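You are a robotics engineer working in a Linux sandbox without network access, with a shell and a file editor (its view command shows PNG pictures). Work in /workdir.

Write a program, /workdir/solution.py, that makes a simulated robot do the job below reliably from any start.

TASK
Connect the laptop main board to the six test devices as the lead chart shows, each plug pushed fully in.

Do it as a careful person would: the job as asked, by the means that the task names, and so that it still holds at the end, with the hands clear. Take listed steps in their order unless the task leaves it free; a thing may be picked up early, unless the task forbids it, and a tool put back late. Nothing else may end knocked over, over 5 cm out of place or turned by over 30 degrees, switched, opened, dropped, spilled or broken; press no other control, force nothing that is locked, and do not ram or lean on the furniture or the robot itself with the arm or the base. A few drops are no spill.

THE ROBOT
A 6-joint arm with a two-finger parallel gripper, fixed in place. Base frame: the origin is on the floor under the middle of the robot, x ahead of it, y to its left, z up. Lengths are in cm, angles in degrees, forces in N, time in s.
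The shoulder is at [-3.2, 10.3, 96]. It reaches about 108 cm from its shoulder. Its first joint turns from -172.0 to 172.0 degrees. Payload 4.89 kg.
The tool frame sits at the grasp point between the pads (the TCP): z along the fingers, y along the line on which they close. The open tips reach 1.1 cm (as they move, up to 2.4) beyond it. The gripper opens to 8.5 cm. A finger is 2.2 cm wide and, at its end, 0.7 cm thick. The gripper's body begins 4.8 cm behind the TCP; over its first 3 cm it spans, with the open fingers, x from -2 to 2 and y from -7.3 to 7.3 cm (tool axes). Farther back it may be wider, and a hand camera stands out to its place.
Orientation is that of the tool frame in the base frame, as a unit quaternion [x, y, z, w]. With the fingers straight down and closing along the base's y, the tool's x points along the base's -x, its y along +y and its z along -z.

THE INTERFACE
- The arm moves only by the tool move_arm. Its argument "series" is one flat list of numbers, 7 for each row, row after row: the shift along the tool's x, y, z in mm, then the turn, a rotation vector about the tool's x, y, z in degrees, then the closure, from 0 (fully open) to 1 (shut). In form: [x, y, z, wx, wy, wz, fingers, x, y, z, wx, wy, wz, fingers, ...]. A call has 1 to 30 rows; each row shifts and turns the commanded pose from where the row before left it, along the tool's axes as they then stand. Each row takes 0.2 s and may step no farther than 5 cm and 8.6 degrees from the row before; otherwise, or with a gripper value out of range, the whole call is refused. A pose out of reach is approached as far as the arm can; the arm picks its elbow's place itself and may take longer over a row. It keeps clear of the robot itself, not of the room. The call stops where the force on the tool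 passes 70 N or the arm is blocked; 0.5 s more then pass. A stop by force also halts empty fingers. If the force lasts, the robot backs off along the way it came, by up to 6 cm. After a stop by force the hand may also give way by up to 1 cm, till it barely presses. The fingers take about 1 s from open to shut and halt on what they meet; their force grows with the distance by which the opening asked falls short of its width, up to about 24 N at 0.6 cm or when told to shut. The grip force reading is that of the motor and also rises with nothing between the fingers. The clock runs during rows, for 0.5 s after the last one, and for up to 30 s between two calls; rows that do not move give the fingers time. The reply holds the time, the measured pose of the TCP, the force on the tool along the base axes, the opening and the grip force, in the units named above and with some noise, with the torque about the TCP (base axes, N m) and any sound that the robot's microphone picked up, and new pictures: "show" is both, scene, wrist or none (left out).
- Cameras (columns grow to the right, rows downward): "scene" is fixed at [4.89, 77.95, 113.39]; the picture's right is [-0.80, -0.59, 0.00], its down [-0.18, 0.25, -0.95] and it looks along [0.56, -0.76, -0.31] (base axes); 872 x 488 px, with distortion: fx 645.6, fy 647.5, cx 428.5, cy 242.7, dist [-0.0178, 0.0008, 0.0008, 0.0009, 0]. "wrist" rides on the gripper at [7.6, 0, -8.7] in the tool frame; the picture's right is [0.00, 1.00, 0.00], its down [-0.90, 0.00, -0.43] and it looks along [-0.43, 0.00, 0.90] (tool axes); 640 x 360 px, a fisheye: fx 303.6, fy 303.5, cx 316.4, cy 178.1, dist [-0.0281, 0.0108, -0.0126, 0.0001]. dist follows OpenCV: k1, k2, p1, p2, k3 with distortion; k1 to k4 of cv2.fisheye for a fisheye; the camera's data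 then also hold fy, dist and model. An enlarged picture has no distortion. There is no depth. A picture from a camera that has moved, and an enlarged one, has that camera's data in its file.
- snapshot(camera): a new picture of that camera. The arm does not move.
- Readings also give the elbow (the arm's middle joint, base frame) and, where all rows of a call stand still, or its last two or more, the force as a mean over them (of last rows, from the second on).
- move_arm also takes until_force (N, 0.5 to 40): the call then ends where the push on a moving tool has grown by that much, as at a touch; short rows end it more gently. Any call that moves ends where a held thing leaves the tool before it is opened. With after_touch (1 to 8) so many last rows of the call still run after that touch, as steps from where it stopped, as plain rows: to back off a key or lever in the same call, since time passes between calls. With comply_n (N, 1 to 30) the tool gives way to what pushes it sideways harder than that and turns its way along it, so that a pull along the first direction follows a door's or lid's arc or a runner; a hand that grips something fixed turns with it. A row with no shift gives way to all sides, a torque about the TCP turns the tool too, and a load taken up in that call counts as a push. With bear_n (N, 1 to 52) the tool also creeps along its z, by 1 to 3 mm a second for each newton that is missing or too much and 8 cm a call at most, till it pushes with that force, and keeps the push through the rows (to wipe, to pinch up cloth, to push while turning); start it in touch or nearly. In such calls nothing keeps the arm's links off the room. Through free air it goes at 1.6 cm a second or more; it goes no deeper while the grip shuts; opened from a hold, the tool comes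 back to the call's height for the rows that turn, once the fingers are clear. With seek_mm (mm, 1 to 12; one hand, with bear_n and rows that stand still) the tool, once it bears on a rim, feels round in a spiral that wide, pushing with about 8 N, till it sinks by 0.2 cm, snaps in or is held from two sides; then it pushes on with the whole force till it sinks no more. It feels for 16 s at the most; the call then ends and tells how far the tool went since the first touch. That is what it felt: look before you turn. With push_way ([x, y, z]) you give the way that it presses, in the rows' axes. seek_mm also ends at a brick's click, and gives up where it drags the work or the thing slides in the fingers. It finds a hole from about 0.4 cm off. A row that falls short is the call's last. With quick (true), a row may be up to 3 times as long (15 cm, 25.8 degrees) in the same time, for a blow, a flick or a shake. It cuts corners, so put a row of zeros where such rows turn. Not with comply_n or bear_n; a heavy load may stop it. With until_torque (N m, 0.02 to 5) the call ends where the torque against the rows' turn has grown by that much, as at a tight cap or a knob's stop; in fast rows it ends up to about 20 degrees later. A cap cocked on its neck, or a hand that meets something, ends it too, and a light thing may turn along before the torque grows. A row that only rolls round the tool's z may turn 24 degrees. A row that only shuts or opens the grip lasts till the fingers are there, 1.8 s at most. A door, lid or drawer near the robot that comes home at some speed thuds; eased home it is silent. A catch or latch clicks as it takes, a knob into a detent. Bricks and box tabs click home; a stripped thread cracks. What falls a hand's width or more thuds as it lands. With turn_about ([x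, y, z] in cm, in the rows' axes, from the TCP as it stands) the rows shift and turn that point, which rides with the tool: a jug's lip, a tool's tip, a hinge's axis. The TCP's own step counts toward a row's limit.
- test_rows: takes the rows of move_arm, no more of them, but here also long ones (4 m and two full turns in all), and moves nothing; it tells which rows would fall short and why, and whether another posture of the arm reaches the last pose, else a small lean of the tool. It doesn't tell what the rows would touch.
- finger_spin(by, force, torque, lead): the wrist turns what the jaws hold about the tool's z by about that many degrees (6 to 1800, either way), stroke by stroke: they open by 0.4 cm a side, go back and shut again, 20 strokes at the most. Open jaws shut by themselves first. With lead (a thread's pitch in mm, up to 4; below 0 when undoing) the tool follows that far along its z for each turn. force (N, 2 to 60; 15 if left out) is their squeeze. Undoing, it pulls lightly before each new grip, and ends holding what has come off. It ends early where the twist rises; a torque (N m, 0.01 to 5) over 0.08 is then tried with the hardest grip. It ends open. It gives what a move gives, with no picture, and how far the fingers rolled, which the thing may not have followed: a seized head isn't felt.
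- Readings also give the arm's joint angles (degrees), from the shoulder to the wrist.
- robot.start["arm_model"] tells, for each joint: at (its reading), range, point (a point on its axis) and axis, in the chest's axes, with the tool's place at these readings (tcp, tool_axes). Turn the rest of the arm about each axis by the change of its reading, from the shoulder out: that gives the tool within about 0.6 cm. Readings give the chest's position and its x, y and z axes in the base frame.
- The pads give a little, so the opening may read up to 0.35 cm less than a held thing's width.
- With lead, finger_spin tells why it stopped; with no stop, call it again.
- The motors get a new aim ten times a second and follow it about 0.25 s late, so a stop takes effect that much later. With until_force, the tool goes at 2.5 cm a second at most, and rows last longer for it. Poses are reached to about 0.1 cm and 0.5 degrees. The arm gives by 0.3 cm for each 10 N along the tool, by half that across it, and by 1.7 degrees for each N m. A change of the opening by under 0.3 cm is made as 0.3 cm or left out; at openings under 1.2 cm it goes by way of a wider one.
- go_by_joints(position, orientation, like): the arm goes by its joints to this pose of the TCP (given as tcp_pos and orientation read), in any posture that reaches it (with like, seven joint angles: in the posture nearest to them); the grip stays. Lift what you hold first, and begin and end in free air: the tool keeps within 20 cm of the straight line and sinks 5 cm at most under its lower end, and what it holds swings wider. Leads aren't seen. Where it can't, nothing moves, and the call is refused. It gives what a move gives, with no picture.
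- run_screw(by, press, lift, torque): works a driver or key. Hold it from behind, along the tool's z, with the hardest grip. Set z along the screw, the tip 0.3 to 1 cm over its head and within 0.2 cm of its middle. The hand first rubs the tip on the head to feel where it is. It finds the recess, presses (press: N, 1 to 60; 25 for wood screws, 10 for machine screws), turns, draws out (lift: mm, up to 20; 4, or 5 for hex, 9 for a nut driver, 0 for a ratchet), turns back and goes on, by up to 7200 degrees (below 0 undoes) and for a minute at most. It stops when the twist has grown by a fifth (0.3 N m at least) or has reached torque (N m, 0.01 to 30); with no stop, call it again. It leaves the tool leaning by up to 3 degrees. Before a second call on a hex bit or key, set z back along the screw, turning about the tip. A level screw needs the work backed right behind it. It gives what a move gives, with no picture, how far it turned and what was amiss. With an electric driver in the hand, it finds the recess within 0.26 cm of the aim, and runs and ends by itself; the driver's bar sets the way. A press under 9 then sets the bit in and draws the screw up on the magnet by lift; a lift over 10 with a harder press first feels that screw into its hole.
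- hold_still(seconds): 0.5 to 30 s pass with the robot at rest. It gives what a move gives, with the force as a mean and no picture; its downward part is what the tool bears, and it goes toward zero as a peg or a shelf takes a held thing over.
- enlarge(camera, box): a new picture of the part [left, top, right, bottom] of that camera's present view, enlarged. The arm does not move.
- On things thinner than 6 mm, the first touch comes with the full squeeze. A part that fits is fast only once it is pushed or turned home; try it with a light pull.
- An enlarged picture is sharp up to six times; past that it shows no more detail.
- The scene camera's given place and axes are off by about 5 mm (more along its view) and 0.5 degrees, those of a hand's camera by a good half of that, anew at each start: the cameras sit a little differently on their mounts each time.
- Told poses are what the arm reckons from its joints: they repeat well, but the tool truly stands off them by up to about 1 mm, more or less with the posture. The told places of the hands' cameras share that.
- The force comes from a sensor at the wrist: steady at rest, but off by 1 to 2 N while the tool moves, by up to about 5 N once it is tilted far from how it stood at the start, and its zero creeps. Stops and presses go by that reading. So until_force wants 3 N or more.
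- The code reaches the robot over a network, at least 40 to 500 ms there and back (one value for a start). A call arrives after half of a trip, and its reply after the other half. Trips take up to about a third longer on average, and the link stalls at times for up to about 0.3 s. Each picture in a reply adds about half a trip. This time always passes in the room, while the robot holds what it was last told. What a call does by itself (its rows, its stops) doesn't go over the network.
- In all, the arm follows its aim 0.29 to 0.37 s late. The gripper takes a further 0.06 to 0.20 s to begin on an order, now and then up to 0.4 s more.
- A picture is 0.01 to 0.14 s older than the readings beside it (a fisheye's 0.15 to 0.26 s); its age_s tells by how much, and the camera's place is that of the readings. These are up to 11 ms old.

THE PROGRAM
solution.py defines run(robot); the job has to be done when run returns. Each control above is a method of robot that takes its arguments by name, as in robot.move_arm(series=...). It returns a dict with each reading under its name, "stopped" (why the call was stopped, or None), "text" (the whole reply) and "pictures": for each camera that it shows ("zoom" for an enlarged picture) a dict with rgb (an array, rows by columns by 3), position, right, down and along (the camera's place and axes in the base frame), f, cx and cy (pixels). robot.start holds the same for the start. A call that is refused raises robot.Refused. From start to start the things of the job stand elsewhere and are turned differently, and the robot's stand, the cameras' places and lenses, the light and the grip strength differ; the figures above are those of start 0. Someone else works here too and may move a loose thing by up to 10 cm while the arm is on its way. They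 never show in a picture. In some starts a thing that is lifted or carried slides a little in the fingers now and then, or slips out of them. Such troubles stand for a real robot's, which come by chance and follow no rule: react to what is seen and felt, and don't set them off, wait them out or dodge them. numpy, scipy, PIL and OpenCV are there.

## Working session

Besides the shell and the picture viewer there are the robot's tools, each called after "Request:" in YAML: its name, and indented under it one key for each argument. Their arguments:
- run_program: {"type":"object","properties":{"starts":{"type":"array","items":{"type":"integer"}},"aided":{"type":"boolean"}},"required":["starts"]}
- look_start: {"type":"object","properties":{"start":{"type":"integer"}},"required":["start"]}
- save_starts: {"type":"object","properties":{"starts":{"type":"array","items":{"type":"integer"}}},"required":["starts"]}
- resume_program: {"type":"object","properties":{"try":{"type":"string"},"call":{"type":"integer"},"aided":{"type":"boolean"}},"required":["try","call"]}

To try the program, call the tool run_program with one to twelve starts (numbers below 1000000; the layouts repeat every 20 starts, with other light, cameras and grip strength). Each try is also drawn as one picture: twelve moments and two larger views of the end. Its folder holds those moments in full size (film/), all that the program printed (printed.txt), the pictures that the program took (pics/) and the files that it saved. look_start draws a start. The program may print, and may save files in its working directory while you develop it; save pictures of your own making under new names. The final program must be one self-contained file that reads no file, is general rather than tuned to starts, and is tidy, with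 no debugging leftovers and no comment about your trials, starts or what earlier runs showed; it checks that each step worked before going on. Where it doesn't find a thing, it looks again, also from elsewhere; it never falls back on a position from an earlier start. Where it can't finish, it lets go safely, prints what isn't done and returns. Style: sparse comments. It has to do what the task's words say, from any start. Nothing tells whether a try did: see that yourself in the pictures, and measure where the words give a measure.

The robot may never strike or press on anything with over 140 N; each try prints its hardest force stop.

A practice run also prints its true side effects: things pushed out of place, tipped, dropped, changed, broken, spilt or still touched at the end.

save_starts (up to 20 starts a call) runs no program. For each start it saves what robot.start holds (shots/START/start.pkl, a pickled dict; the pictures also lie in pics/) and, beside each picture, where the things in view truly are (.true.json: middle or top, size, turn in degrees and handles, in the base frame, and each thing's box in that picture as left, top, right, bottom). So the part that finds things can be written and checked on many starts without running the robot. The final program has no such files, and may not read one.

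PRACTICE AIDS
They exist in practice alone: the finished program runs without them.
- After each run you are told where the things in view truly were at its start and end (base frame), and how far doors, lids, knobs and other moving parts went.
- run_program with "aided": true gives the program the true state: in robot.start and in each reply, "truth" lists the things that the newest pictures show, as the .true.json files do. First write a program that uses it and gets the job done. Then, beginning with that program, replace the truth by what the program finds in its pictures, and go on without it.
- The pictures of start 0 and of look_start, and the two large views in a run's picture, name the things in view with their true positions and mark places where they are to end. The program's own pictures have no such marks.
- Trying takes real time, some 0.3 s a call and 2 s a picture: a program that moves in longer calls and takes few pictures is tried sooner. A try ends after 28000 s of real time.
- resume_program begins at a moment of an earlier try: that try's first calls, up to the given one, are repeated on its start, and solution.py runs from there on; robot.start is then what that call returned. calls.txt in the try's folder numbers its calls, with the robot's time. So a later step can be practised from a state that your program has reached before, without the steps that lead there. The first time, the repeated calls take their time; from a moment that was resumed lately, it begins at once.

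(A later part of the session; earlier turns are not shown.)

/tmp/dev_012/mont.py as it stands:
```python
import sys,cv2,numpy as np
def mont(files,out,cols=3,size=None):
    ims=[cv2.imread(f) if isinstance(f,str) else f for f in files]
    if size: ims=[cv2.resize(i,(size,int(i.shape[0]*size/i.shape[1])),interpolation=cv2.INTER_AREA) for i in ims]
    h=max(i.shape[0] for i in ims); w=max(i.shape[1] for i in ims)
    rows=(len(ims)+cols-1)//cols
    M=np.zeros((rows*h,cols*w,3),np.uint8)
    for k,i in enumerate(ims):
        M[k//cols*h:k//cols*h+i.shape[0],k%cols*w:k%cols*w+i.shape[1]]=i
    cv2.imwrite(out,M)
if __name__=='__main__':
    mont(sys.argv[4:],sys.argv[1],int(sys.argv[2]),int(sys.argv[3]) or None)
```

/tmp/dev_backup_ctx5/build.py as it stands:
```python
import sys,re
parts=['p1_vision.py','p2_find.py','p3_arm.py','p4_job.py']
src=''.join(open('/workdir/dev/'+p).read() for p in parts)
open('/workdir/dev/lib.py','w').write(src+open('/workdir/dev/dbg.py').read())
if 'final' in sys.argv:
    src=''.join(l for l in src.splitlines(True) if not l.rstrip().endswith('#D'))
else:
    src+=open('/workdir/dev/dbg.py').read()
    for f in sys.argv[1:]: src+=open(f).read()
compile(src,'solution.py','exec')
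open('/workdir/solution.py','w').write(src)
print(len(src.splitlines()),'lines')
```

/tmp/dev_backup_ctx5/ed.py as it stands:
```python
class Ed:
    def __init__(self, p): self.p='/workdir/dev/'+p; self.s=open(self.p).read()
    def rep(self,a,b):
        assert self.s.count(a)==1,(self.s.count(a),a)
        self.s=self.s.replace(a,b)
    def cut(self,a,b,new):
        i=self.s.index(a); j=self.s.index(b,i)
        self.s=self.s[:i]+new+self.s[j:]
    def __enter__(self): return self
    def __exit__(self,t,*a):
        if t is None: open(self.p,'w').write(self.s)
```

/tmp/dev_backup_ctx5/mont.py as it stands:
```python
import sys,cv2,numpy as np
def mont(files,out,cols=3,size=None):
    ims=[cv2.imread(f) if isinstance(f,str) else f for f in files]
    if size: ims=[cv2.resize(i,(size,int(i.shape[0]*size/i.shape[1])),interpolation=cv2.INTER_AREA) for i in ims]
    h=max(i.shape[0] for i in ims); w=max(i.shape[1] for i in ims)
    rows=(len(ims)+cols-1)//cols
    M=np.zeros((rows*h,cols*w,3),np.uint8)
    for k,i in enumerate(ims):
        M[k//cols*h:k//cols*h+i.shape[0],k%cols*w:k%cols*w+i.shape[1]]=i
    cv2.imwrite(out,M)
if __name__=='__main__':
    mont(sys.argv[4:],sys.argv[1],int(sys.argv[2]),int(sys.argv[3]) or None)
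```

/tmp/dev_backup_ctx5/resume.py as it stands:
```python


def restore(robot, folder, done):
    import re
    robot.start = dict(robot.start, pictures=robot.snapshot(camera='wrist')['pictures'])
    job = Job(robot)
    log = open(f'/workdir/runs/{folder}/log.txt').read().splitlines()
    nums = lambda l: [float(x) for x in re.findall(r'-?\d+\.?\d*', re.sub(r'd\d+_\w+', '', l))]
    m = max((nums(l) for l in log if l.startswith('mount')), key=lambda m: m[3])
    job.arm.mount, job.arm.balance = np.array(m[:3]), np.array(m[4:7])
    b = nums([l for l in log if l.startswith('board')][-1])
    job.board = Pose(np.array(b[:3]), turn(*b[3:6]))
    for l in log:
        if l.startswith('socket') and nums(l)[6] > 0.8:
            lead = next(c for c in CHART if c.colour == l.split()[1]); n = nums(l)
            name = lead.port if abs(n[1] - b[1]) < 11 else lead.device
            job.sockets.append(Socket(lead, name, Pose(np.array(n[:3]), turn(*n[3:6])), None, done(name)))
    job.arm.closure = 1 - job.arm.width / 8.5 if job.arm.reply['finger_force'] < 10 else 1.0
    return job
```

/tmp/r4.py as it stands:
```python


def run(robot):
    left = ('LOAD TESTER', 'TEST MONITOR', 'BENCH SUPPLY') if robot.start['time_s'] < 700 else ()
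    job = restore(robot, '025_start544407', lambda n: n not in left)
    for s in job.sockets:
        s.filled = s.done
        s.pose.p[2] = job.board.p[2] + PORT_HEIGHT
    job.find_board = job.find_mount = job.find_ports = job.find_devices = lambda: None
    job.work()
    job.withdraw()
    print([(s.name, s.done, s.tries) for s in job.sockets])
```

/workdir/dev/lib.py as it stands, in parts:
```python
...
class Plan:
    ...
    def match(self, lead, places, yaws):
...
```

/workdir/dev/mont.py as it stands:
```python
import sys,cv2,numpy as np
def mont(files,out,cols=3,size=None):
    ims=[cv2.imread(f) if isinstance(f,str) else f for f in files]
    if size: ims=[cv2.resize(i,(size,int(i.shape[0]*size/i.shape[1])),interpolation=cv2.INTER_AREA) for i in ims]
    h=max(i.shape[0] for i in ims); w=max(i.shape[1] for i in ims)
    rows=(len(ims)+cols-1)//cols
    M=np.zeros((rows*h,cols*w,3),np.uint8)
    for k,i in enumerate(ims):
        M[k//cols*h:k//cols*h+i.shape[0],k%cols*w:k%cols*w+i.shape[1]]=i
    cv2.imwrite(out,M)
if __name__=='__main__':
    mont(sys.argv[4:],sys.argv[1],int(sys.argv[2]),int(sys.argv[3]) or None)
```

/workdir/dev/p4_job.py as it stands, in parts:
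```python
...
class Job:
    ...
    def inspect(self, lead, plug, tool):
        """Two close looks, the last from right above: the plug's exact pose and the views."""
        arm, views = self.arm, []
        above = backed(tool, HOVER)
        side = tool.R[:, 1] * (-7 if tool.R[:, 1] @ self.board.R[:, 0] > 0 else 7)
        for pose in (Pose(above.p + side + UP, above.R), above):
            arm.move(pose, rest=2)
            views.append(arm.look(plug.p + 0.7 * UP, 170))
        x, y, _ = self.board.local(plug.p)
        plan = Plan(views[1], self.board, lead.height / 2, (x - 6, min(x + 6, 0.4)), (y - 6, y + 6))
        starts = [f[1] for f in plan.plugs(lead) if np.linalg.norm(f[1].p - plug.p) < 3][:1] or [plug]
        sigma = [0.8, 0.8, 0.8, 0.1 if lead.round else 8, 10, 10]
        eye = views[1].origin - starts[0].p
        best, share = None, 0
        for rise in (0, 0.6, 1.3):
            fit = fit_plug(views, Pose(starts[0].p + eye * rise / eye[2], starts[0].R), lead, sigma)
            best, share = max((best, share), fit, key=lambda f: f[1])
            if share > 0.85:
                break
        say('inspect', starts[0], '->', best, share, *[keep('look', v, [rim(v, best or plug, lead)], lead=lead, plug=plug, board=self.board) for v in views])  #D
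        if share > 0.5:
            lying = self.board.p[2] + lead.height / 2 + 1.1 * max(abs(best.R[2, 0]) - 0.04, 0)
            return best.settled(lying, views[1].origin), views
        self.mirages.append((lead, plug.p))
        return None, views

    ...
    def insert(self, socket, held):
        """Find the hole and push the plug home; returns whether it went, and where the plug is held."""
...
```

Request:
resume_program:
  try: "025_start544407"
  call: 802

```text
start 544407: the program ran to its end; ended at 2123 s after 662 calls; force stops 0; side effects: none; picture: runs/027_start544407/film.png
truly, at the start (base frame, cm): red test lead middle [59.6, 20.7, 74.3]; red plug middle [66.4, 17.5, 74.5], turned -83.0 degrees; red plug middle [65.4, 25.4, 74.5], turned -83.0 degrees; blue test lead middle [57.1, 23.1, 74.2]; blue plug middle [67.1, 12.7, 74.5], turned -91.0 degrees; blue plug middle [67.6, 33.0, 74.5], turned -91.0 degrees; yellow test lead middle [51.1, 25.4, 74.2]; yellow plug middle [65.4, 9.3, 74.6], turned -89.0 degrees; yellow plug middle [65.0, 41.9, 74.6], turned -89.0 degrees; white test lead middle [53.9, -8.0, 74.2]; white plug middle [70.8, 5.3, 74.4], turned -95.0 degrees; white plug middle [65.0, -26.7, 74.4], turned -101.0 degrees; orange test lead middle [55.9, -9.0, 74.2]; orange plug middle [68.1, -1.4, 74.4], turned -104.0 degrees; orange plug middle [63.5, -21.2, 74.4], turned -103.0 degrees; green test lead middle [54.4, -1.4, 74.5]
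truly, at the end (base frame, cm): red test lead middle [66.4, 20.4, 77.4]; red plug middle [72.7, 16.2, 77.6], turned -90.0 degrees; red plug middle [72.7, 24.2, 77.7], turned -90.0 degrees; blue test lead middle [64.1, 23.7, 76.5]; blue plug middle [72.6, 12.5, 77.6], turned -90.0 degrees; blue plug middle [72.6, 32.9, 77.6], turned -91.0 degrees; yellow test lead middle [58.6, 24.8, 75.1]; yellow plug middle [72.9, 9.0, 77.6], turned -90.0 degrees; yellow plug middle [72.9, 41.6, 77.6], turned -90.0 degrees; white test lead middle [58.7, -10.2, 75.2]; white plug middle [72.7, 5.4, 77.6], turned -90.0 degrees; white plug middle [72.6, -27.3, 77.5], turned -90.0 degrees; orange test lead middle [64.2, -9.2, 76.4]; orange plug middle [72.5, 1.8, 77.6], turned -90.0 degrees; orange plug middle [72.5, -18.5, 77.6], turned -90.0 degrees; green test lead middle [66.4, -5.9, 77.0]
[('POWER', np.True_, 3), ('VIDEO', np.True_, 0), ('NETWORK', np.True_, 0), ('USB', np.True_, 0), ('TYPE C', np.True_, 0), ('AUDIO', np.True_, 0), ('DISK DOCK', np.True_, 0), ('LOAD TESTER', np.True_, 2), ('TEST SPEAKER', np.True_, 0), ('BENCH SUPPLY', np.True_, 4), ('TEST MONITOR', np.True_, 2), ('NETWORK HUB', np.True_, 0)]
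```

```bash
cd /workdir && for r in 026 027; do echo "######## $r"; grep -v "    push\|offer\|^d[0-9]*_plan\|relaxed\|snagged? 0.0[0-4]" runs/${r}_start544407/log.txt | awk '!(/^check/ && $(NF-1)>0.8)' | cut -c1-135; done | head -190
```

```text
######## 026
===== POWER red t 659.40
  approach None
inspect [64.13 27.29 74.55][172.1  -0.    0. ] -> [63.63 27.32 74.65][173.4  -4.6   0.1] 0.81 d004_look d005_look
  cable 0.86 0.86 0.79 0.84 0.83 0.78 0.72 0.59 0.47 0.38 0.31 0.34 d006_cable
===== VIDEO blue t 678.50
  approach (13, np.float64(-0.0))
inspect [72.16 13.01 74.55][ 4.1 -0.   0. ] -> [70.32 13.25 77.08][-2.6 10.9 -4.7] 0.36 d010_look d011_look
===== POWER red t 695.90
  approach None
inspect [64.18 27.29 74.55][172.1  -0.    0. ] -> [63.63 27.34 74.64][173.4  -4.7   0. ] 0.83 d015_look d016_look
  cable 0.87 0.88 0.80 0.84 0.85 0.79 0.73 0.60 0.48 0.39 0.31 0.34 d017_cable
===== BENCH SUPPLY red t 714.30
  approach (13, np.float64(-0.0))
inspect [58.62 38.23 74.55][170.1  -0.    0. ] -> [58.67 38.07 74.5 ][175.4  -2.    0.1] 0.90 d021_look d022_look
  room [ 0.09 -0.45  0.5   0.25] [0.05 0.22 0.12 0.04 0.   0.12 0.   0.02]
  down [-0.02 -0.03 -0.04] [ 0.6 -0.1 -0.3] 1.79
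  grip 1.09 24.90 [ 0.58 -0.38 -0.18]
  at grip [ 0.08 -0.02  0.  ][ 0.  0. -0.] 0.90 d023_grip
  in hand [ 0.02 -0.02  0.  ][ 0.  0. -0.] 1.00 d024_hand
check BENCH SUPPLY 0.12 [-0.12  0.02 -0.  ][-0.1  0.1 -0.1] 0.64 d025_check
===== POWER red t 783.40
  approach (13, np.float64(-0.0))
inspect [63.48 27.89 74.55][ 8.1 -0.   0. ] -> [63.32 27.86 74.55][ 5.7 -1.2 -0. ] 0.78 d029_look d030_look
  room [ 0.68 -0.45  0.25  0.5 ] [0.81 0.   0.72 0.   0.69 0.   0.61 0.  ]
  down [-0.1   0.05  0.25] [-2.3 -1.2  3.9] 1.79
  grip 1.12 24.90 [-1.3   1.38  3.45]
  at grip [ 0.08 -0.07  0.  ][-0.  0.  0.] 1.00 d031_grip
  in hand [ 0.12 -0.01  0.  ][-0.  0.  0.] 0.90 d032_hand
===== TEST MONITOR blue t 837.00
  approach (13, np.float64(-0.0))
inspect [66.43 28.65 74.55][ 0.1 -0.   0. ] -> [66.35 28.7  74.48][ 0.9 -0.   0.5] 1.00 d037_look d038_look
  room [0.  0.  0.5 0.5] [0. 0. 0. 0. 0. 0. 0. 0.]
  down [-0.02 -0.06  0.03] [ 0.  -0.1 -1.4] 3.00
  grip 1.99 24.60 [-0.02  0.16 -1.21]
  at grip [ 0.1  -0.02 -0.07][0.  0.4 0. ] 1.00 d039_grip
  in hand [ 0.08  0.02 -0.05][ 0.1  0.  -0.1] 1.00 d040_hand
===== LOAD TESTER orange t 887.10
  approach (28, np.float64(0.0))
inspect [ 72.28 -26.24  74.4 ][-31.9  -0.    0. ] -> [ 72.08 -26.14  74.42][-30.3  -0.8   0.1] 1.00 d045_look d046_look
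  room [ 0.13 -0.45  0.5   0.5 ] [0.   0.25 0.   0.23 0.   0.09 0.   0.07]
STOP stopped in row 4: the force on the tool changed by as much as was asked; the commanded pose now lies on the row's line, as far alo
  down [-0.78  0.47  1.28] [-5.   0.6 -0.4] 2.35
  cable 0.01 0.03 0.06 0.09 0.12 0.15 0.18 0.21 0.24 0.27 0.30 0.33 d047_cable
  down [0.08 0.02 0.01] [ 0.3 -0.6 -1.1] 1.48
  grip 0.31 24.50 [ 0.19 -0.46 -0.96]
  put down [ 67.02 -18.66  74.4 ][ 0.1 -0.   0. ]
===== LOAD TESTER orange t 928.40
  approach (20, np.float64(0.0))
inspect [ 71.98 -25.09  74.4 ][-21.9  -0.    0. ] -> [ 71.87 -25.06  74.38][-21.5  -0.5   3.1] 1.00 d054_look d055_look
  room [0.  0.  0.5 0.5] [0. 0. 0. 0. 0. 0. 0. 0.]
  down [-0.04 -0.03 -0.06] [-0.8  0.5 -0.5] 2.32
  grip 1.29 24.40 [ 0.26 -0.32 -0.66]
  at grip [ 0.06  0.   -0.01][-0.1  0.2  0.2] 0.94 d056_grip
  in hand [ 0.03 -0.02 -0.02][ 0.   0.3 -0. ] 1.00 d057_hand
===== USB white t 989.90
  approach (13, np.float64(0.0))
inspect [71.77  6.36 74.55][-1.9 -0.   0. ] -> [71.84  6.67 74.56][-3.8 -2.2 -2.9] 0.60 d066_look d067_look
  room [ 1.22 -0.45  0.25  0.5 ] [1.4  0.   1.31 0.   1.26 0.   1.15 0.  ]
  cable 0.14 0.30 0.34 0.44 0.39 0.20 0.31 0.60 0.53 0.44 0.32 0.43 d068_cable
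  down [ 0.03 -0.05 -0.09] [-2.  -2.2  2.6] 1.43
  grip 0.00 18.30 [ 0.32 -1.06  1.49]
===== USB white t 1025.80
  approach (13, np.float64(0.0))
inspect [72.18  3.66 74.55][-1.9 -0.   0. ] -> [70.81  3.66 75.75][-3.6  2.4 -3.3] 0.47 d074_look d075_look
  recheck TEST MONITOR 0.67 0.53
===== VIDEO blue t 1048.20
  approach (13, np.float64(0.0))
inspect [72.16 11.81 74.55][-1.9 -0.   0. ] -> [70.19 11.74 77.14][ 0.3 11.1  3.4] 0.38 d081_look d082_look
===== USB white t 1067.30
  approach (13, np.float64(-0.0))
inspect [72.17  6.41 74.55][ 0.1 -0.   0. ] -> [71.9   6.74 74.7 ][ 1.6 -5.7  0.7] 0.59 d087_look d088_look
  room [ 1.17 -0.45  0.25  0.5 ] [1.45 0.01 1.4  0.01 1.19 0.   1.09 0.  ]
  cable 0.01 0.06 0.29 0.32 0.37 0.44 0.57 0.61 0.44 0.30 0.30 0.43 d089_cable
  down [-0.03 -0.02  0.04] [-0.3 -1.5  0.3] 1.48
  grip 0.00 20.10 [ 0.11 -0.69 -0.49]
===== TYPE C orange t 1103.20
  approach (13, np.float64(0.0))
inspect [72.18 -0.19 74.55][-1.9 -0.   0. ] -> [71.03  0.12 76.56][0.  1.1 0.2] 0.15 d095_look d096_look
  recheck TEST MONITOR 0.49 0.49 0.46
===== VIDEO blue t 1138.50
  approach (13, np.float64(-0.0))
inspect [58.44 26.23 74.55][-107.9   -0.     0. ] -> [59.27 26.06 74.62][-101.9   -4.4    1.4] 0.31 d105_look d106_look
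  recheck TEST MONITOR 0.54 0.49 0.49
===== VIDEO blue t 1159.90
  approach (13, np.float64(-0.0))
inspect [68.6  -9.4  74.55][12.1 -0.   0. ] -> [68.24 -9.72 74.23][ 6.6 -2.5 -2.4] 0.09 d111_look d112_look
===== VIDEO blue t 1174.60
  approach (13, np.float64(0.0))
inspect [60.51 13.59 74.55][-59.9  -0.    0. ] -> [60.06 13.14 74.39][-43.7  -6.2   0. ] 0.30 d116_look d117_look
  recheck TEST MONITOR 0.49 0.46
===== VIDEO blue t 1197.00
  approach (13, np.float64(0.0))
inspect [ 68.57 -22.05  74.55][-15.9  -0.    0. ] -> [ 67.59 -22.16  76.17][-22.1  -4.4   0.1] 0.09 d122_look d123_look
  recheck LOAD TESTER 0.44 0.43
===== TYPE C orange t 1218.70
  approach (13, np.float64(0.0))
inspect [ 61.86 -12.91  74.55][-139.9   -0.     0. ] -> [ 62.42 -12.93  74.74][-127.   -11.1    0.5] 0.29 d128_look d129_look
===== TYPE C orange t 1238.40
  approach (13, np.float64(-0.0))
inspect [68.93  1.95 74.4 ][10.1 -0.   0. ] -> [67.57  1.7  75.88][13.   2.5 -3.6] 0.15 d133_look d134_look
===== DISK DOCK white t 1253.80
  approach (13, np.float64(0.0))
inspect [ 40.29 -33.25  74.55][-69.9  -0.    0. ] -> [ 40.28 -32.73  75.39][-75.3  -0.8  -0.9] 0.27 d138_look d139_look
check DISK DOCK 0.28 [-0.28 -0.11  0.  ][ 0.  0. -0.] 0.30 d143_check
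  down [ 0.01 -0.03  0.01] [-0.7 -0.1 -1.2] 2.60
  grip 1.60 25.00 [-0.66  0.52 -0.94]
check NETWORK 0.24 [-0.24  0.18  0.  ][-0.2 -0.   0. ] 0.40 d150_check
  down [-0.02  0.   -0.01] [-0.3 -1.6 -0.5] 2.60
  grip 1.40 24.70 [-0.57 -0.18 -1.  ]
check BENCH SUPPLY 0.01 [-0.01  0.01 -0.  ][ 0.   0.1 -0. ] 0.68 d154_check
######## 027
===== VIDEO blue t 1143.90
  approach (13, np.float64(-0.0))
inspect [72.16 13.01 74.55][ 2.1 -0.   0. ] -> [72.56 13.14 74.66][-3.9 10.1 -4. ] 0.33 d004_look d005_look
===== BENCH SUPPLY red t 1161.80
  approach (13, np.float64(-0.0))
inspect [63.08 31.54 74.55][12.1 -0.   0. ] -> [62.97 31.49 74.6 ][11.   2.8  0. ] 0.83 d009_look d010_look
  room [0.56 0.   0.5  0.5 ] [0.   0.56 0.   1.04 0.   0.58 0.   1.06]
  down [ 0.02 -0.07  0.01] [-0.4  0.4 -1. ] 2.07
  grip 1.23 24.60 [-0.39  0.4  -1.3 ]
  at grip [0.09 0.12 0.  ][-0.  0.  0.] 1.00 d011_grip
  cable 0.32 0.39 0.40 0.50 0.46 0.39 0.52 0.56 0.49 0.45 0.42 0.34 d012_cable
  down [0.05 0.02 0.21] [-1.8 -1.1  4. ] 1.43
  grip 0.00 15.40 [-1.16 -1.14  3.89]
===== TYPE C orange t 1207.40
  approach (13, np.float64(0.0))
inspect [72.53  1.11 74.55][-3.9 -0.   0. ] -> [73.75  1.28 73.64][ 4.8 -3.2 -3.6] 0.28 d017_look d018_look
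===== TEST MONITOR blue t 1223.50
  approach (13, np.float64(-0.0))
inspect [71.88 31.41 74.55][ 8.1 -0.   0. ] -> [71.73 31.43 74.7 ][ 5.7 -9.  -0.3] 0.97 d022_look d023_look
  room [0.  0.  0.5 0.5] [0. 0. 0. 0. 0. 0. 0. 0.]
  cable 0.00 0.03 0.06 0.09 0.12 0.15 0.30 0.46 0.64 0.82 0.97 1.08 d024_cable
  down [0.06 0.02 0.01] [-0.2 -0.4 -0.7] 1.48
  grip 0.53 22.10 [-0.14 -0.22 -0.75]
  put down [66.92 34.42 74.55][ 0.1 -0.   0. ]
STOP stopped in row 2: the force on the tool changed by as much as was asked; the commanded pose now lies on the row's line, as far alo
===== TEST MONITOR blue t 1258.80
  approach (13, np.float64(-0.0))
inspect [66.72 34.8  74.55][ 4.1 -0.   0. ] -> [66.45 34.77 74.86][  4.6 -13.9  -0.1] 0.96 d031_look d032_look
  room [0.  0.  0.5 0.5] [0. 0. 0. 0. 0. 0. 0. 0.]
  down [ 0.06  0.01 -0.03] [-0.2 -0.5 -1. ] 3.00
  grip 1.99 24.40 [-0.2  -0.33 -0.57]
  at grip [-0.08  0.02  0.05][-0.  0.  0.] 1.00 d033_grip
  in hand [-0.07  0.03  0.09][0. 0. 0.] 1.00 d034_hand
===== LOAD TESTER orange t 1311.50
  approach (28, np.float64(0.0))
inspect [ 72.28 -27.09  74.4 ][-35.9  -0.    0. ] -> [ 72.15 -26.98  74.39][-35.2  -0.5   0.6] 0.88 d039_look d040_look
  room [0.46 0.   0.5  0.5 ] [0.01 0.45 0.01 0.72 0.01 0.42 0.   0.63]
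  cable 0.23 0.19 0.13 0.11 0.12 0.15 0.18 0.21 0.24 0.27 0.30 0.33 d041_cable
  down [ 0.02  0.02 -0.01] [-0.4 -0.7 -0.9] 1.48
  grip 0.36 24.60 [-0.22 -0.62 -0.91]
  put down [ 67.02 -18.98  74.4 ][ 0.1 -0.   0. ]
===== LOAD TESTER orange t 1349.50
  approach (28, np.float64(0.0))
inspect [ 71.73 -25.74  74.4 ][-25.9  -0.    0. ] -> [ 71.53 -25.63  74.46][-24.7  -1.4  -0. ] 0.86 d048_look d049_look
  room [ 0.23 -0.45  0.5   0.25] [0.   0.46 0.   0.36 0.   0.29 0.   0.16]
  down [0.04 0.04 0.  ] [-0.4  0.  -1.9] 2.04
  grip 1.29 24.90 [-0.18 -0.44 -1.45]
  at grip [-0.18 -0.01  0.13][-0.1 -0.1  0.1] 0.96 d050_grip
  in hand [ 0.23 -0.02 -0.06][-0.   1.8  0.1] 1.00 d051_hand
===== BENCH SUPPLY red t 1399.50
  approach (13, np.float64(-0.0))
inspect [61.77 33.84 74.55][34.1 -0.   0. ] -> [61.75 33.82 74.58][32.9 -0.9 -0. ] 0.99 d056_look d057_look
  room [0.32 0.   0.5  0.25] [0.   0.42 0.   0.29 0.   0.52 0.   0.39]
  down [-0.05  0.01  0.23] [-1.9 -0.4  3.5] 1.99
  grip 1.09 24.40 [ 0.39 -1.37  3.62]
  at grip [0.12 0.01 0.  ][ 0.  0. -0.] 1.00 d058_grip
  in hand [ 0.06 -0.01 -0.  ][-0. -0.  0.] 0.91 d059_hand
  jammed -0.28
  in hand [ 0.38  0.   -0.  ][ 0. -0. -0.] 1.00 d060_hand
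  slid [-0.38  0.    0.04]
  put down [66.94 27.06 74.55][ 0.1 -0.   0. ]
===== BENCH SUPPLY red t 1463.00
  approach (13, np.float64(-0.0))
inspect [66.68 27.9  74.55][ 8.1 -0.   0. ] -> [66.44 27.85 74.72][ 5.8 -2.6 -0.1] 0.99 d064_look d065_look
  room [0.  0.  0.5 0.5] [0. 0. 0. 0. 0. 0. 0. 0.]
  down [-0.06 -0.01 -0.04] [-0.5  0.4 -1.2] 2.07
  grip 1.12 24.90 [-0.61  0.03 -1.21]
  at grip [ 0.09 -0.03  0.  ][-0.  0.  0.] 1.00 d066_grip
  in hand [ 0.08 -0.02 -0.  ][ 0. -0. -0.] 0.94 d067_hand
  jammed -0.05
  in hand [0.29 0.   0.  ][ 0.  0. -0.] 1.00 d068_hand
  slid [-0.29  0.    0.05]
  jammed 0.22
  in hand [ 0.17 -0.07  0.  ][ 0.  0. -0.] 1.00 d069_hand
  jammed -0.29
  in hand [ 0.01 -0.03 -0.  ][-0. -0.  0.] 1.00 d070_hand
  jammed -0.03
  in hand [-0.13 -0.02 -0.  ][ 0. -0. -0.] 0.87 d071_hand
```

```bash
cd /workdir && head -12 runs/026_start544407/log.txt | cut -c1-170; grep "^check\|recheck" runs/026_start544407/log.txt | cut -c1-120; grep -n "say('check\|filled" solution.py
```

```text
d001_plan d002_plan d003_plan
  offer POWER [63.53 27.29 74.55][176.1  -0.    0. ] score 0.94 cramped 0.38 buries 0.00
  offer BENCH SUPPLY [58.92 37.98 74.55][174.1  -0.    0. ] score 0.90 cramped 0.03 buries 0.00
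  offer TEST MONITOR [66.83 28.2  74.55][-3.9 -0.   0. ] score -0.03 cramped 0.28 buries 0.00
  offer LOAD TESTER [ 72.08 -26.09  74.55][-29.9  -0.    0. ] score -0.05 cramped 0.05 buries 0.00
===== POWER red t 659.40
  approach None
inspect [64.13 27.29 74.55][172.1  -0.    0. ] -> [63.63 27.32 74.65][173.4  -4.6   0.1] 0.81 d004_look d005_look
  cable 0.86 0.86 0.79 0.84 0.83 0.78 0.72 0.59 0.47 0.38 0.31 0.34 d006_cable
d007_plan d008_plan d009_plan
  offer POWER [63.53 27.34 74.55][174.1  -0.    0. ] score 0.94 cramped 0.38 buries 0.00
  offer BENCH SUPPLY [58.87 38.03 74.55][174.1  -0.    0. ] score 0.88 cramped 0.04 buries 0.00
check BENCH SUPPLY 0.12 [-0.12  0.02 -0.  ][-0.1  0.1 -0.1] 0.64 d025_check
check POWER -0.09 [ 0.09  0.   -0.01][ 0.1  0.1 -0. ] 0.93 d033_check
check TEST MONITOR -0.10 [ 0.1   0.01 -0.  ][-0.2 -0.3 -0.2] 0.99 d041_check
check LOAD TESTER 0.03 [-0.03  0.04 -0.01][-0.1 -0.4  0. ] 0.95 d058_check
  recheck TEST MONITOR 0.67 0.53
check TEST MONITOR -0.10 [0.1  0.03 0.  ][-0.2 -0.3 -0.1] 0.99 d076_check
  recheck TEST MONITOR 0.49 0.49 0.46
check TEST MONITOR -0.15 [0.15 0.01 0.01][-0.2 -0.2 -0.1] 0.99 d101_check
  recheck TEST MONITOR 0.54 0.49 0.49
check TEST MONITOR -0.13 [0.13 0.   0.  ][-0.2 -0.3 -0.1] 0.99 d107_check
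  recheck TEST MONITOR 0.49 0.46
check TEST MONITOR -0.14 [0.14 0.01 0.  ][-0.2 -0.2 -0.1] 0.99 d118_check
  recheck LOAD TESTER 0.44 0.43
check LOAD TESTER 0.01 [-0.01  0.02 -0.02][-0.1 -0.4 -0. ] 0.97 d124_check
check DISK DOCK 0.28 [-0.28 -0.11  0.  ][ 0.  0. -0.] 0.30 d143_check
check DISK DOCK -0.01 [ 0.01 -0.05 -0.01][-0.1  0.1  0. ] 0.85 d144_check
check LOAD TESTER -0.00 [ 0.    0.03 -0.02][-0.1 -0.4  0. ] 0.98 d145_check
check TEST SPEAKER -0.09 [0.09 0.01 0.  ][-0.1  0.2  0. ] 0.97 d146_check
check AUDIO -0.04 [ 0.04 -0.02 -0.01][ 0. -0.  0.] 0.92 d147_check
check TYPE C -0.08 [ 0.08 -0.01 -0.01][-0.2 -0.1  0. ] 0.96 d148_check
check USB -0.10 [ 0.1  -0.03  0.  ][-0.1 -0.1  0. ] 0.95 d149_check
check NETWORK 0.24 [-0.24  0.18  0.  ][-0.2 -0.   0. ] 0.40 d150_check
check NETWORK -0.06 [ 0.06 -0.   -0.01][-0.   0.   0.1] 0.93 d151_check
check VIDEO -0.03 [ 0.03 -0.02 -0.01][-0.2  0.3  0.2] 0.95 d152_check
check POWER -0.11 [ 0.11 -0.03 -0.01][ 0.3 -0.   0. ] 0.90 d153_check
check BENCH SUPPLY 0.01 [-0.01  0.01 -0.  ][ 0.   0.1 -0. ] 0.68 d154_check
check TEST MONITOR -0.11 [0.11 0.02 0.  ][-0.2 -0.2 -0.1] 0.99 d155_check
check NETWORK HUB 0.02 [-0.02 -0.01 -0.01][-0.   0.1 -0. ] 1.00 d156_check
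625:    filled: bool = False
752:            mirages += [plan.behind(s.seat(BODY / 2 + BOOT).p) for s in self.sockets if s.lead is lead and s.filled]
815:            if socket.filled and np.all(np.abs(body[..., :2]) < [1.2, opening / 2 + PAD + 0.1], -1).any():
1070:        say('check', socket.name, socket.gap(pose), socket.seat().inverse() * pose, share, keep('check', view, [rim(view, pose, lead)], lead=lead, socket=socket.pose))  #D
1072:        socket.filled = view.sample(likeness(blur(view.rgb, 1.5), lead, 0.7), top).mean() > 0.65
1073:        if not socket.filled:
1217:        s.filled = s.done
```

```bash
cd /workdir && sed -i 's/None, done(name)))/None, done(name), done(name)))/' dev/resume.py && cat > /tmp/e.py <<'E'
import sys; sys.path.insert(0,'dev')
from ed import Ed
with Ed('p4_job.py') as e:
    e.rep('''        if share > 0.5:
            lying''','''        # At the foot of the rig, a colour bar can pass for a plug.
        if share > (0.7 if x > -3 else 0.5):
            lying''')
E
python3 /tmp/e.py; python3 dev/build.py dev/resume.py /tmp/r4.py; cat runs/01[679]_*/log.txt runs/02[245]_*/log.txt | grep "^inspect" | sed 's/.*\] //' | awk '{print $1}' | sort -n | head -12 | tr '\n' ' '
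```

```text
1223 lines
0.01 0.14 0.27 0.29 0.29 0.32 0.33 0.47 0.48 0.58 0.60 0.61 
```

Request:
resume_program:
  try: "025_start544407"
  call: 462

```text
start 544407: the program ran to its end; ended at 1129 s after 332 calls; force stops 0; side effects: none; picture: runs/028_start544407/film.png
truly, at the start (base frame, cm): red test lead middle [59.6, 20.7, 74.3]; red plug middle [66.4, 17.5, 74.5], turned -83.0 degrees; red plug middle [65.4, 25.4, 74.5], turned -83.0 degrees; blue test lead middle [57.1, 23.1, 74.2]; blue plug middle [67.1, 12.7, 74.5], turned -91.0 degrees; blue plug middle [67.6, 33.0, 74.5], turned -91.0 degrees; yellow test lead middle [51.1, 25.4, 74.2]; yellow plug middle [65.4, 9.3, 74.6], turned -89.0 degrees; yellow plug middle [65.0, 41.9, 74.6], turned -89.0 degrees; white test lead middle [53.9, -8.0, 74.2]; white plug middle [70.8, 5.3, 74.4], turned -95.0 degrees; white plug middle [65.0, -26.7, 74.4], turned -101.0 degrees; orange test lead middle [55.9, -9.0, 74.2]; orange plug middle [68.1, -1.4, 74.4], turned -104.0 degrees; orange plug middle [63.5, -21.2, 74.4], turned -103.0 degrees; green test lead middle [54.4, -1.4, 74.5]
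truly, at the end (base frame, cm): red test lead middle [69.8, 18.4, 77.1]; red plug middle [72.7, 24.2, 77.6], turned -90.0 degrees; red plug middle [72.7, 16.2, 77.6], turned -90.0 degrees; blue test lead middle [62.6, 22.7, 75.6]; blue plug middle [72.6, 12.6, 77.6], turned -90.0 degrees; blue plug middle [72.7, 32.9, 77.6], turned -90.0 degrees; yellow test lead middle [58.6, 24.8, 75.1]; yellow plug middle [72.9, 9.0, 77.6], turned -90.0 degrees; yellow plug middle [72.9, 41.6, 77.6], turned -90.0 degrees; white test lead middle [58.7, -10.1, 75.3]; white plug middle [72.7, 5.4, 77.6], turned -90.0 degrees; white plug middle [72.6, -27.2, 77.6], turned -90.0 degrees; orange test lead middle [64.2, -9.3, 76.3]; orange plug middle [72.5, 1.8, 77.6], turned -90.0 degrees; orange plug middle [72.5, -18.5, 77.6], turned -90.0 degrees; green test lead middle [66.4, -5.9, 77.0]
[('POWER', np.True_, 3), ('VIDEO', np.True_, 0), ('NETWORK', np.True_, 0), ('USB', np.True_, 0), ('TYPE C', np.True_, 0), ('AUDIO', np.True_, 0), ('DISK DOCK', np.True_, 0), ('LOAD TESTER', np.True_, 6), ('TEST SPEAKER', np.True_, 0), ('BENCH SUPPLY', np.True_, 1), ('TEST MONITOR', np.True_, 1), ('NETWORK HUB', np.True_, 0)]
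```

Request:
resume_program:
  try: "025_start544407"
  call: 802

```text
start 544407: the program ran to its end; ended at 1519 s after 268 calls; force stops 0; side effects: none; picture: runs/029_start544407/film.png
truly, at the start (base frame, cm): red test lead middle [59.6, 20.7, 74.3]; red plug middle [66.4, 17.5, 74.5], turned -83.0 degrees; red plug middle [65.4, 25.4, 74.5], turned -83.0 degrees; blue test lead middle [57.1, 23.1, 74.2]; blue plug middle [67.1, 12.7, 74.5], turned -91.0 degrees; blue plug middle [67.6, 33.0, 74.5], turned -91.0 degrees; yellow test lead middle [51.1, 25.4, 74.2]; yellow plug middle [65.4, 9.3, 74.6], turned -89.0 degrees; yellow plug middle [65.0, 41.9, 74.6], turned -89.0 degrees; white test lead middle [53.9, -8.0, 74.2]; white plug middle [70.8, 5.3, 74.4], turned -95.0 degrees; white plug middle [65.0, -26.7, 74.4], turned -101.0 degrees; orange test lead middle [55.9, -9.0, 74.2]; orange plug middle [68.1, -1.4, 74.4], turned -104.0 degrees; orange plug middle [63.5, -21.2, 74.4], turned -103.0 degrees; green test lead middle [54.4, -1.4, 74.5]
truly, at the end (base frame, cm): red test lead middle [69.7, 18.4, 77.1]; red plug middle [72.7, 24.2, 77.6], turned -90.0 degrees; red plug middle [72.7, 16.2, 77.6], turned -90.0 degrees; blue test lead middle [62.6, 22.7, 75.4]; blue plug middle [72.6, 12.6, 77.6], turned -90.0 degrees; blue plug middle [72.7, 32.9, 77.6], turned -90.0 degrees; yellow test lead middle [58.6, 24.8, 75.1]; yellow plug middle [72.9, 9.0, 77.6], turned -90.0 degrees; yellow plug middle [72.9, 41.6, 77.6], turned -90.0 degrees; white test lead middle [58.7, -10.2, 75.1]; white plug middle [72.7, 5.4, 77.6], turned -90.0 degrees; white plug middle [72.6, -27.3, 77.4], turned -88.0 degrees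; orange test lead middle [64.2, -9.2, 76.4]; orange plug middle [72.5, 1.8, 77.6], turned -90.0 degrees; orange plug middle [72.5, -18.5, 77.6], turned -90.0 degrees; green test lead middle [66.4, -5.9, 77.0]
[('POWER', np.True_, 2), ('VIDEO', np.True_, 0), ('NETWORK', np.True_, 0), ('USB', np.True_, 0), ('TYPE C', np.True_, 0), ('AUDIO', np.True_, 0), ('DISK DOCK', np.True_, 0), ('LOAD TESTER', np.True_, 3), ('TEST SPEAKER', np.True_, 0), ('BENCH SUPPLY', np.True_, 0), ('TEST MONITOR', np.True_, 1), ('NETWORK HUB', np.True_, 0)]
```

```bash
cd /workdir && for r in 028 029; do echo "######## $r"; grep -v "    push\|offer\|^d[0-9]*_plan\|relaxed\|snagged? 0.0[0-4]" runs/${r}_start544407/log.txt | awk '!(/^check/ && $(NF-1)>0.8 && !/DISK/)' | cut -c1-135; done | awk '/===== (POWER|BENCH|TEST MON)/{s=1} /===== LOAD|####|^check/{s=0} !s || /=====/' | head -120
```

```text
######## 028
  recheck POWER 0.94 0.87
check POWER 0.01 [-0.01 -0.01 -0.  ][ 0.  0. -0.] 0.09 d001_check
===== POWER red t 663.40
===== POWER red t 679.30
===== BENCH SUPPLY red t 697.00
===== POWER red t 766.80
===== TEST MONITOR blue t 819.50
===== LOAD TESTER orange t 866.40
  approach (20, np.float64(20.0))
inspect [ 72.13 -26.09  74.4 ][-29.9  -0.    0. ] -> [ 72.14 -26.12  74.37][-30.5  -0.3  -1.3] 0.87 d041_look d042_look
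  cable 0.01 0.03 0.06 0.09 0.12 0.15 0.18 0.21 0.24 0.27 0.30 0.33 d043_cable
  down [0.05 0.07 0.01] [ 0.1 -0.3 -0.7] 1.48
  grip 0.31 24.80 [-0.01 -0.28 -0.8 ]
  put down [ 67.01 -18.62  74.4 ][ 0.1 -0.   0. ]
===== LOAD TESTER orange t 900.90
  approach (20, np.float64(0.0))
inspect [ 71.98 -25.24  74.4 ][-21.9  -0.    0. ] -> [ 71.66 -25.11  74.44][-22.   -1.3  -1.4] 1.00 d050_look d051_look
  room [0.  0.  0.5 0.5] [0. 0. 0. 0. 0. 0. 0. 0.]
  cable 0.01 0.03 0.06 0.09 0.12 0.15 0.18 0.21 0.24 0.27 0.30 0.33 d052_cable
  down [-0.   -0.05 -0.01] [ 0.3  0.1 -0.6] 1.43
  grip 0.36 21.70 [ 0.05  0.07 -0.65]
  put down [ 67.02 -19.13  74.4 ][ 0.1 -0.   0. ]
===== LOAD TESTER orange t 937.40
  approach (20, np.float64(0.0))
inspect [ 71.53 -25.09  74.4 ][-21.9  -0.    0. ] -> [ 71.4  -25.04  74.37][-21.4  -0.9  -1.5] 1.00 d059_look d060_look
  room [0.  0.  0.5 0.5] [0. 0. 0. 0. 0. 0. 0. 0.]
  cable 0.00 0.03 0.06 0.09 0.12 0.15 0.18 0.21 0.24 0.27 0.30 0.33 d061_cable
  down [ 0.    0.01 -0.03] [-0.1 -0.2 -0.7] 1.48
  grip 0.36 24.20 [ 0.05 -0.12 -0.41]
  put down [ 67.02 -19.53  74.4 ][ 0.1 -0.   0. ]
===== LOAD TESTER orange t 973.70
  approach (13, np.float64(0.0))
inspect [ 71.18 -25.19  74.4 ][-21.9  -0.    0. ] -> [ 70.96 -25.1   74.35][-22.   -0.7  -2.3] 1.00 d068_look d069_look
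  room [0.  0.  0.5 0.5] [0. 0. 0. 0. 0. 0. 0. 0.]
  cable 0.01 0.03 0.06 0.09 0.12 0.15 0.18 0.21 0.24 0.27 0.30 0.33 d070_cable
  down [-0.03 -0.02  0.  ] [-0.1 -0.7  0. ] 1.43
  grip 0.36 24.80 [ 0.02 -0.57 -0.14]
  put down [ 67.02 -19.59  74.4 ][ 0.1 -0.   0. ]
===== LOAD TESTER orange t 1020.80
  approach (13, np.float64(0.0))
inspect [ 71.08 -25.3   74.4 ][-21.9  -0.    0. ] -> [ 70.81 -25.19  74.39][-22.1  -1.4  -0. ] 1.00 d081_look d082_look
  room [0.  0.  0.5 0.5] [0. 0. 0. 0. 0. 0. 0. 0.]
  cable 0.01 0.03 0.06 0.09 0.12 0.15 0.18 0.21 0.24 0.27 0.30 0.33 d083_cable
  down [0.07 0.04 0.04] [ 0.   0.2 -0.5] 1.43
  grip 0.48 22.00 [ 0.06 -0.23 -0.65]
  put down [ 67.02 -19.7   74.4 ][ 0.1 -0.   0. ]
===== LOAD TESTER orange t 1057.40
  approach (13, np.float64(0.0))
inspect [ 70.63 -24.7   74.4 ][-19.9  -0.    0. ] -> [ 70.38 -24.6   74.38][-19.3  -1.   -2.1] 1.00 d091_look d092_look
  room [0.  0.  0.5 0.5] [0. 0. 0. 0. 0. 0. 0. 0.]
  down [-0.1  -0.04 -0.01] [ 0.1  0.  -0.7] 2.27
  grip 1.29 24.70 [ 0.35 -0.28 -0.75]
  at grip [ 0.13 -0.   -0.08][-0.   1.2  0.1] 0.92 d093_grip
  in hand [ 0.12 -0.01 -0.08][-0.   1.   0.1] 0.99 d094_hand
check DISK DOCK -0.12 [0.12 0.02 0.  ][-0.1 -0.1  0.1] 0.96 d096_check
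check BENCH SUPPLY 0.05 [-0.05  0.02 -0.  ][ 0.1  0.  -0.1] 0.68 d105_check
######## 029
check DISK DOCK 0.23 [-0.23  0.14  0.  ][-0.1  0.1  0. ] 0.34 d001_check
  down [-0.04  0.05 -0.07] [-0.1  0.5 -1.1] 2.60
  grip 1.60 24.40 [-0.23 -0.19 -0.86]
check DISK DOCK -0.03 [0.03 0.   0.01][-0.1  0.8 -0.1] 0.97 d002_check
check LOAD TESTER -0.63 [0.63 0.08 0.  ][-0.1 -0.   0. ] 0.10 d003_check
check POWER 0.15 [-0.15  0.03  0.  ][-0. -0. -0.] 0.10 d010_check
check BENCH SUPPLY 0.07 [-0.07  0.02 -0.  ][-0.   0.  -0.1] 0.65 d011_check
check TEST MONITOR 0.06 [-0.06 -0.17 -0.  ][-0.1 -0.   0.1] 0.32 d012_check
===== POWER red t 1195.80
===== POWER red t 1250.60
check POWER -0.07 [ 0.07  0.01 -0.  ][-0.2  0.   0. ] 0.80 d031_check
===== TEST MONITOR blue t 1306.00
===== LOAD TESTER orange t 1355.40
  approach (20, np.float64(20.0))
inspect [ 72.23 -26.94  74.4 ][-35.9  -0.    0. ] -> [ 72.21 -26.95  74.34][-35.2  -0.6  -1.5] 0.87 d043_look d044_look
  cable 0.01 0.03 0.06 0.09 0.12 0.15 0.18 0.21 0.24 0.27 0.30 0.33 d045_cable
  down [-0.02 -0.03 -0.01] [-0.7 -0.5 -0.9] 1.48
  grip 0.36 24.80 [-0.66 -0.46 -0.81]
  put down [ 67.02 -18.94  74.4 ][ 0.1 -0.   0. ]
===== LOAD TESTER orange t 1390.70
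  approach (20, np.float64(0.0))
inspect [ 71.28 -24.94  74.4 ][-19.9  -0.    0. ] -> [ 71.23 -24.91  74.42][-20.   -1.5   1.2] 0.99 d052_look d053_look
  room [0.  0.  0.5 0.5] [0. 0. 0. 0. 0. 0. 0. 0.]
  cable 0.00 0.03 0.06 0.09 0.12 0.15 0.18 0.21 0.24 0.27 0.30 0.33 d054_cable
  down [ 0.03 -0.02 -0.05] [-0.2 -0.5 -1.2] 1.43
  grip 0.36 25.10 [-0.51 -0.47 -1.18]
  put down [ 67.02 -19.42  74.4 ][ 0.1 -0.   0. ]
===== LOAD TESTER orange t 1426.90
  approach (13, np.float64(0.0))
inspect [ 70.73 -24.8   74.4 ][-19.9  -0.    0. ] -> [ 70.66 -24.75  74.42][-19.3  -1.8   2.6] 1.00 d061_look d062_look
  room [0.  0.  0.5 0.5] [0. 0. 0. 0. 0. 0. 0. 0.]
  down [-0.   -0.08 -0.05] [-0.4  0.1 -0.8] 2.32
  grip 1.32 24.60 [-0.35 -0.03 -0.79]
  at grip [ 0.11 -0.03 -0.04][ 0.1  1.3 -0.1] 0.93 d063_grip
  in hand [ 0.13 -0.01 -0.03][ 0.1  1.4 -0.1] 0.99 d064_hand
check DISK DOCK 0.06 [-0.06 -0.07 -0.  ][ 1.3  0.  -0.2] 0.85 d066_check
check BENCH SUPPLY 0.43 [-0.43  0.   -0.  ][ 0.4  0.  -0.1] 0.65 d075_check
  down [ 0.02 -0.09  0.  ] [-0.2  0.3 -1.4] 2.32
  grip 1.12 24.70 [-0.24  1.58 -1.25]
check BENCH SUPPLY 0.07 [-0.07  0.01 -0.  ][ 0.1  0.  -0.1] 0.68 d076_check
```

```bash
cd /workdir && grep -A12 "d001_check" runs/029_start544407/log.txt | cut -c1-120; grep -A12 "d143_check" runs/026_start544407/log.txt | cut -c1-120;  grep -A12 "d075_check" runs/029_start544407/log.txt | cut -c1-120; python3 dev/mont.py v/a.png 4 400 runs/029_start544407/d00[12]_check.jpg runs/029_start544407/d066_check.jpg runs/029_start544407/d075_check.jpg
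```

```text
check DISK DOCK 0.23 [-0.23  0.14  0.  ][-0.1  0.1  0. ] 0.34 d001_check
  down [-0.04  0.05 -0.07] [-0.1  0.5 -1.1] 2.60
  grip 1.60 24.40 [-0.23 -0.19 -0.86]
    push [0.01 0.04] 0.18 [-9.43 -0.2   2.15] False 1.60
    push [0.   0.06] 0.15 [-16.58   0.29   3.74] False 1.60
    push [0.01 0.06] 0.13 [-19.63  -0.35   3.83] False 1.60
    push [0.01 0.06] 0.12 [-23.93   0.54   2.55] False 1.60
    push [0.   0.08] 0.12 [-30.25   0.79   3.27] False 1.60
    relaxed [-0.94 -0.19 -0.77] 0.14
check DISK DOCK -0.03 [0.03 0.   0.01][-0.1  0.8 -0.1] 0.97 d002_check
check LOAD TESTER -0.63 [0.63 0.08 0.  ][-0.1 -0.   0. ] 0.10 d003_check
check TEST SPEAKER -0.05 [ 0.05 -0.    0.  ][-0.   0.1 -0. ] 0.97 d004_check
check AUDIO -0.10 [ 0.1   0.01 -0.01][-0. -0. -0.] 0.94 d005_check
check DISK DOCK 0.28 [-0.28 -0.11  0.  ][ 0.  0. -0.] 0.30 d143_check
  down [ 0.01 -0.03  0.01] [-0.7 -0.1 -1.2] 2.60
  grip 1.60 25.00 [-0.66  0.52 -0.94]
    push [-0.  0.] 0.23 [-9.2   1.48  1.77] False 1.60
    push [-0.03  0.03] 0.09 [-14.97   0.25   2.67] False 1.60
    push [-0.02  0.03] 0.09 [-17.74   0.45   2.71] False 1.60
    push [-0.02  0.05] 0.08 [-24.32   1.04   3.64] False 1.60
    push [-0.02  0.05] 0.07 [-28.4    1.63   4.36] False 1.60
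    relaxed [ 1.43  0.4  -0.19] 0.09
check DISK DOCK -0.01 [ 0.01 -0.05 -0.01][-0.1  0.1  0. ] 0.85 d144_check
check LOAD TESTER -0.00 [ 0.    0.03 -0.02][-0.1 -0.4  0. ] 0.98 d145_check
check TEST SPEAKER -0.09 [0.09 0.01 0.  ][-0.1  0.2  0. ] 0.97 d146_check
check AUDIO -0.04 [ 0.04 -0.02 -0.01][ 0. -0.  0.] 0.92 d147_check
check BENCH SUPPLY 0.43 [-0.43  0.   -0.  ][ 0.4  0.  -0.1] 0.65 d075_check
  down [ 0.02 -0.09  0.  ] [-0.2  0.3 -1.4] 2.32
  grip 1.12 24.70 [-0.24  1.58 -1.25]
    push [-0.    0.02] 0.34 [-9.44  0.96  2.11] False 1.12
    push [0.   0.02] 0.11 [-11.74  -0.34   2.57] False 1.12
    push [0.   0.04] 0.10 [-18.47  -0.33   3.74] False 1.09
    push [0.   0.05] 0.09 [-23.17  -0.48   4.41] False 1.09
    push [0.   0.05] 0.09 [-25.27  -1.31   3.15] False 1.09
    push [0.03 0.06] 0.06 [-31.18  -2.23   4.5 ] False 1.09
    relaxed [-0.73  1.08 -1.9 ] 0.10
check BENCH SUPPLY 0.07 [-0.07  0.01 -0.  ][ 0.1  0.  -0.1] 0.68 d076_check
check TEST MONITOR -0.13 [ 0.13 -0.02  0.  ][-0.1 -0.3 -0.2] 0.99 d077_check
check NETWORK HUB -0.01 [ 0.01 -0.01 -0.01][-0.   0.2 -0. ] 0.98 d078_check
```

View /workdir/v/a.png

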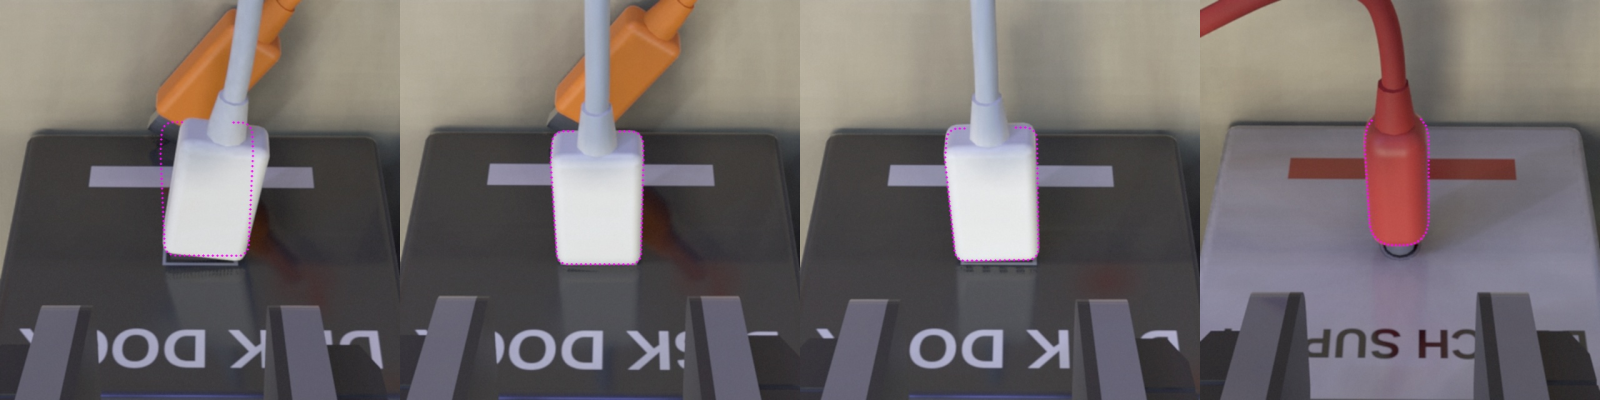

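```bash
cd /workdir && cat > /tmp/ck.py <<'E'
import re,glob,numpy as np
num=lambda l:[float(x) for x in re.findall(r'-?\d+\.?\d*',re.sub(r'd\d+_\w+','',l))]
rows=[]
for d in sorted(glob.glob('runs/02[45]_*')+glob.glob('runs/022_*')):
    c={}
    for l in open(d+'/log.txt'):
        if l.startswith('check'):
            name=re.match(r'check ([A-Z ]+?) -?\d',l).group(1); c.setdefault(name,[]).append(num(l))
    for k,v in c.items():
        if len(v)>1 and v[1][-1]>0.4: rows.append((d[5:],k,v[0][0],v[1][0]-v[0][0],v[1][2]-v[0][2],v[1][4]-v[0][4],v[1][0],v[1][2]))
A=np.array([r[2:] for r in rows]); print(len(A))
for i,n in enumerate(['first gap','dgap','dy','dyaw','gap','y']): print(n,np.percentile(A[:,i],[0,1,10,50,90,99,100]).round(2))
for r in sorted(rows,key=lambda r:-(r[3]+abs(r[4])))[:16]: print(r[0],r[1],np.round(r[2:],2))
E
python3 /tmp/ck.py
```

```text
426
first gap [-0.14 -0.13 -0.09 -0.04  0.02  0.06  0.1 ]
dgap [-0.07 -0.06 -0.04  0.    0.03  0.12  0.8 ]
dy [-0.21 -0.05 -0.03  0.    0.02  0.04  0.05]
dyaw [-0.8 -0.2 -0.1  0.   0.1  0.2  1.6]
gap [-0.15 -0.12 -0.09 -0.04  0.01  0.08  0.72]
y [-0.18 -0.05 -0.03  0.    0.03  0.05  0.06]
025_start500013 USB [-0.08  0.8   0.04  0.1   0.72 -0.01]
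024_start330033 NETWORK [-0.06  0.36 -0.21  1.1   0.3  -0.18]
022_start4513 NETWORK [-0.06  0.32 -0.09  1.6   0.26 -0.11]
025_start500013 VIDEO [-0.07  0.13 -0.03 -0.2   0.06 -0.03]
024_start31013 NETWORK [-0.12  0.12 -0.02 -0.2   0.    0.03]
024_start42014 NETWORK [-0.1   0.09 -0.03  0.1  -0.01 -0.02]
022_start9034 NETWORK [-0.11  0.09 -0.03  0.7  -0.02 -0.05]
025_start533314 TYPE C [-0.13  0.08  0.04  0.1  -0.05  0.05]
024_start64017 POWER [-0.14  0.08 -0.02  0.   -0.06  0.01]
024_start441042 AUDIO [-0.12  0.1   0.   -0.6  -0.02 -0.01]
025_start533314 NETWORK [-0.08  0.06 -0.03  0.2  -0.02 -0.05]
025_start621118 POWER [-0.11  0.05 -0.04  0.2  -0.06 -0.01]
022_start8919 NETWORK HUB [ 0.09  0.05 -0.03  0.1   0.14 -0.02]
024_start31013 USB [-0.13  0.07  0.01  0.   -0.06  0.04]
022_start10142 AUDIO [-0.05  0.05  0.03 -0.8   0.    0.01]
022_start8919 USB [-0.02  0.03  0.05  0.    0.01  0.01]
```

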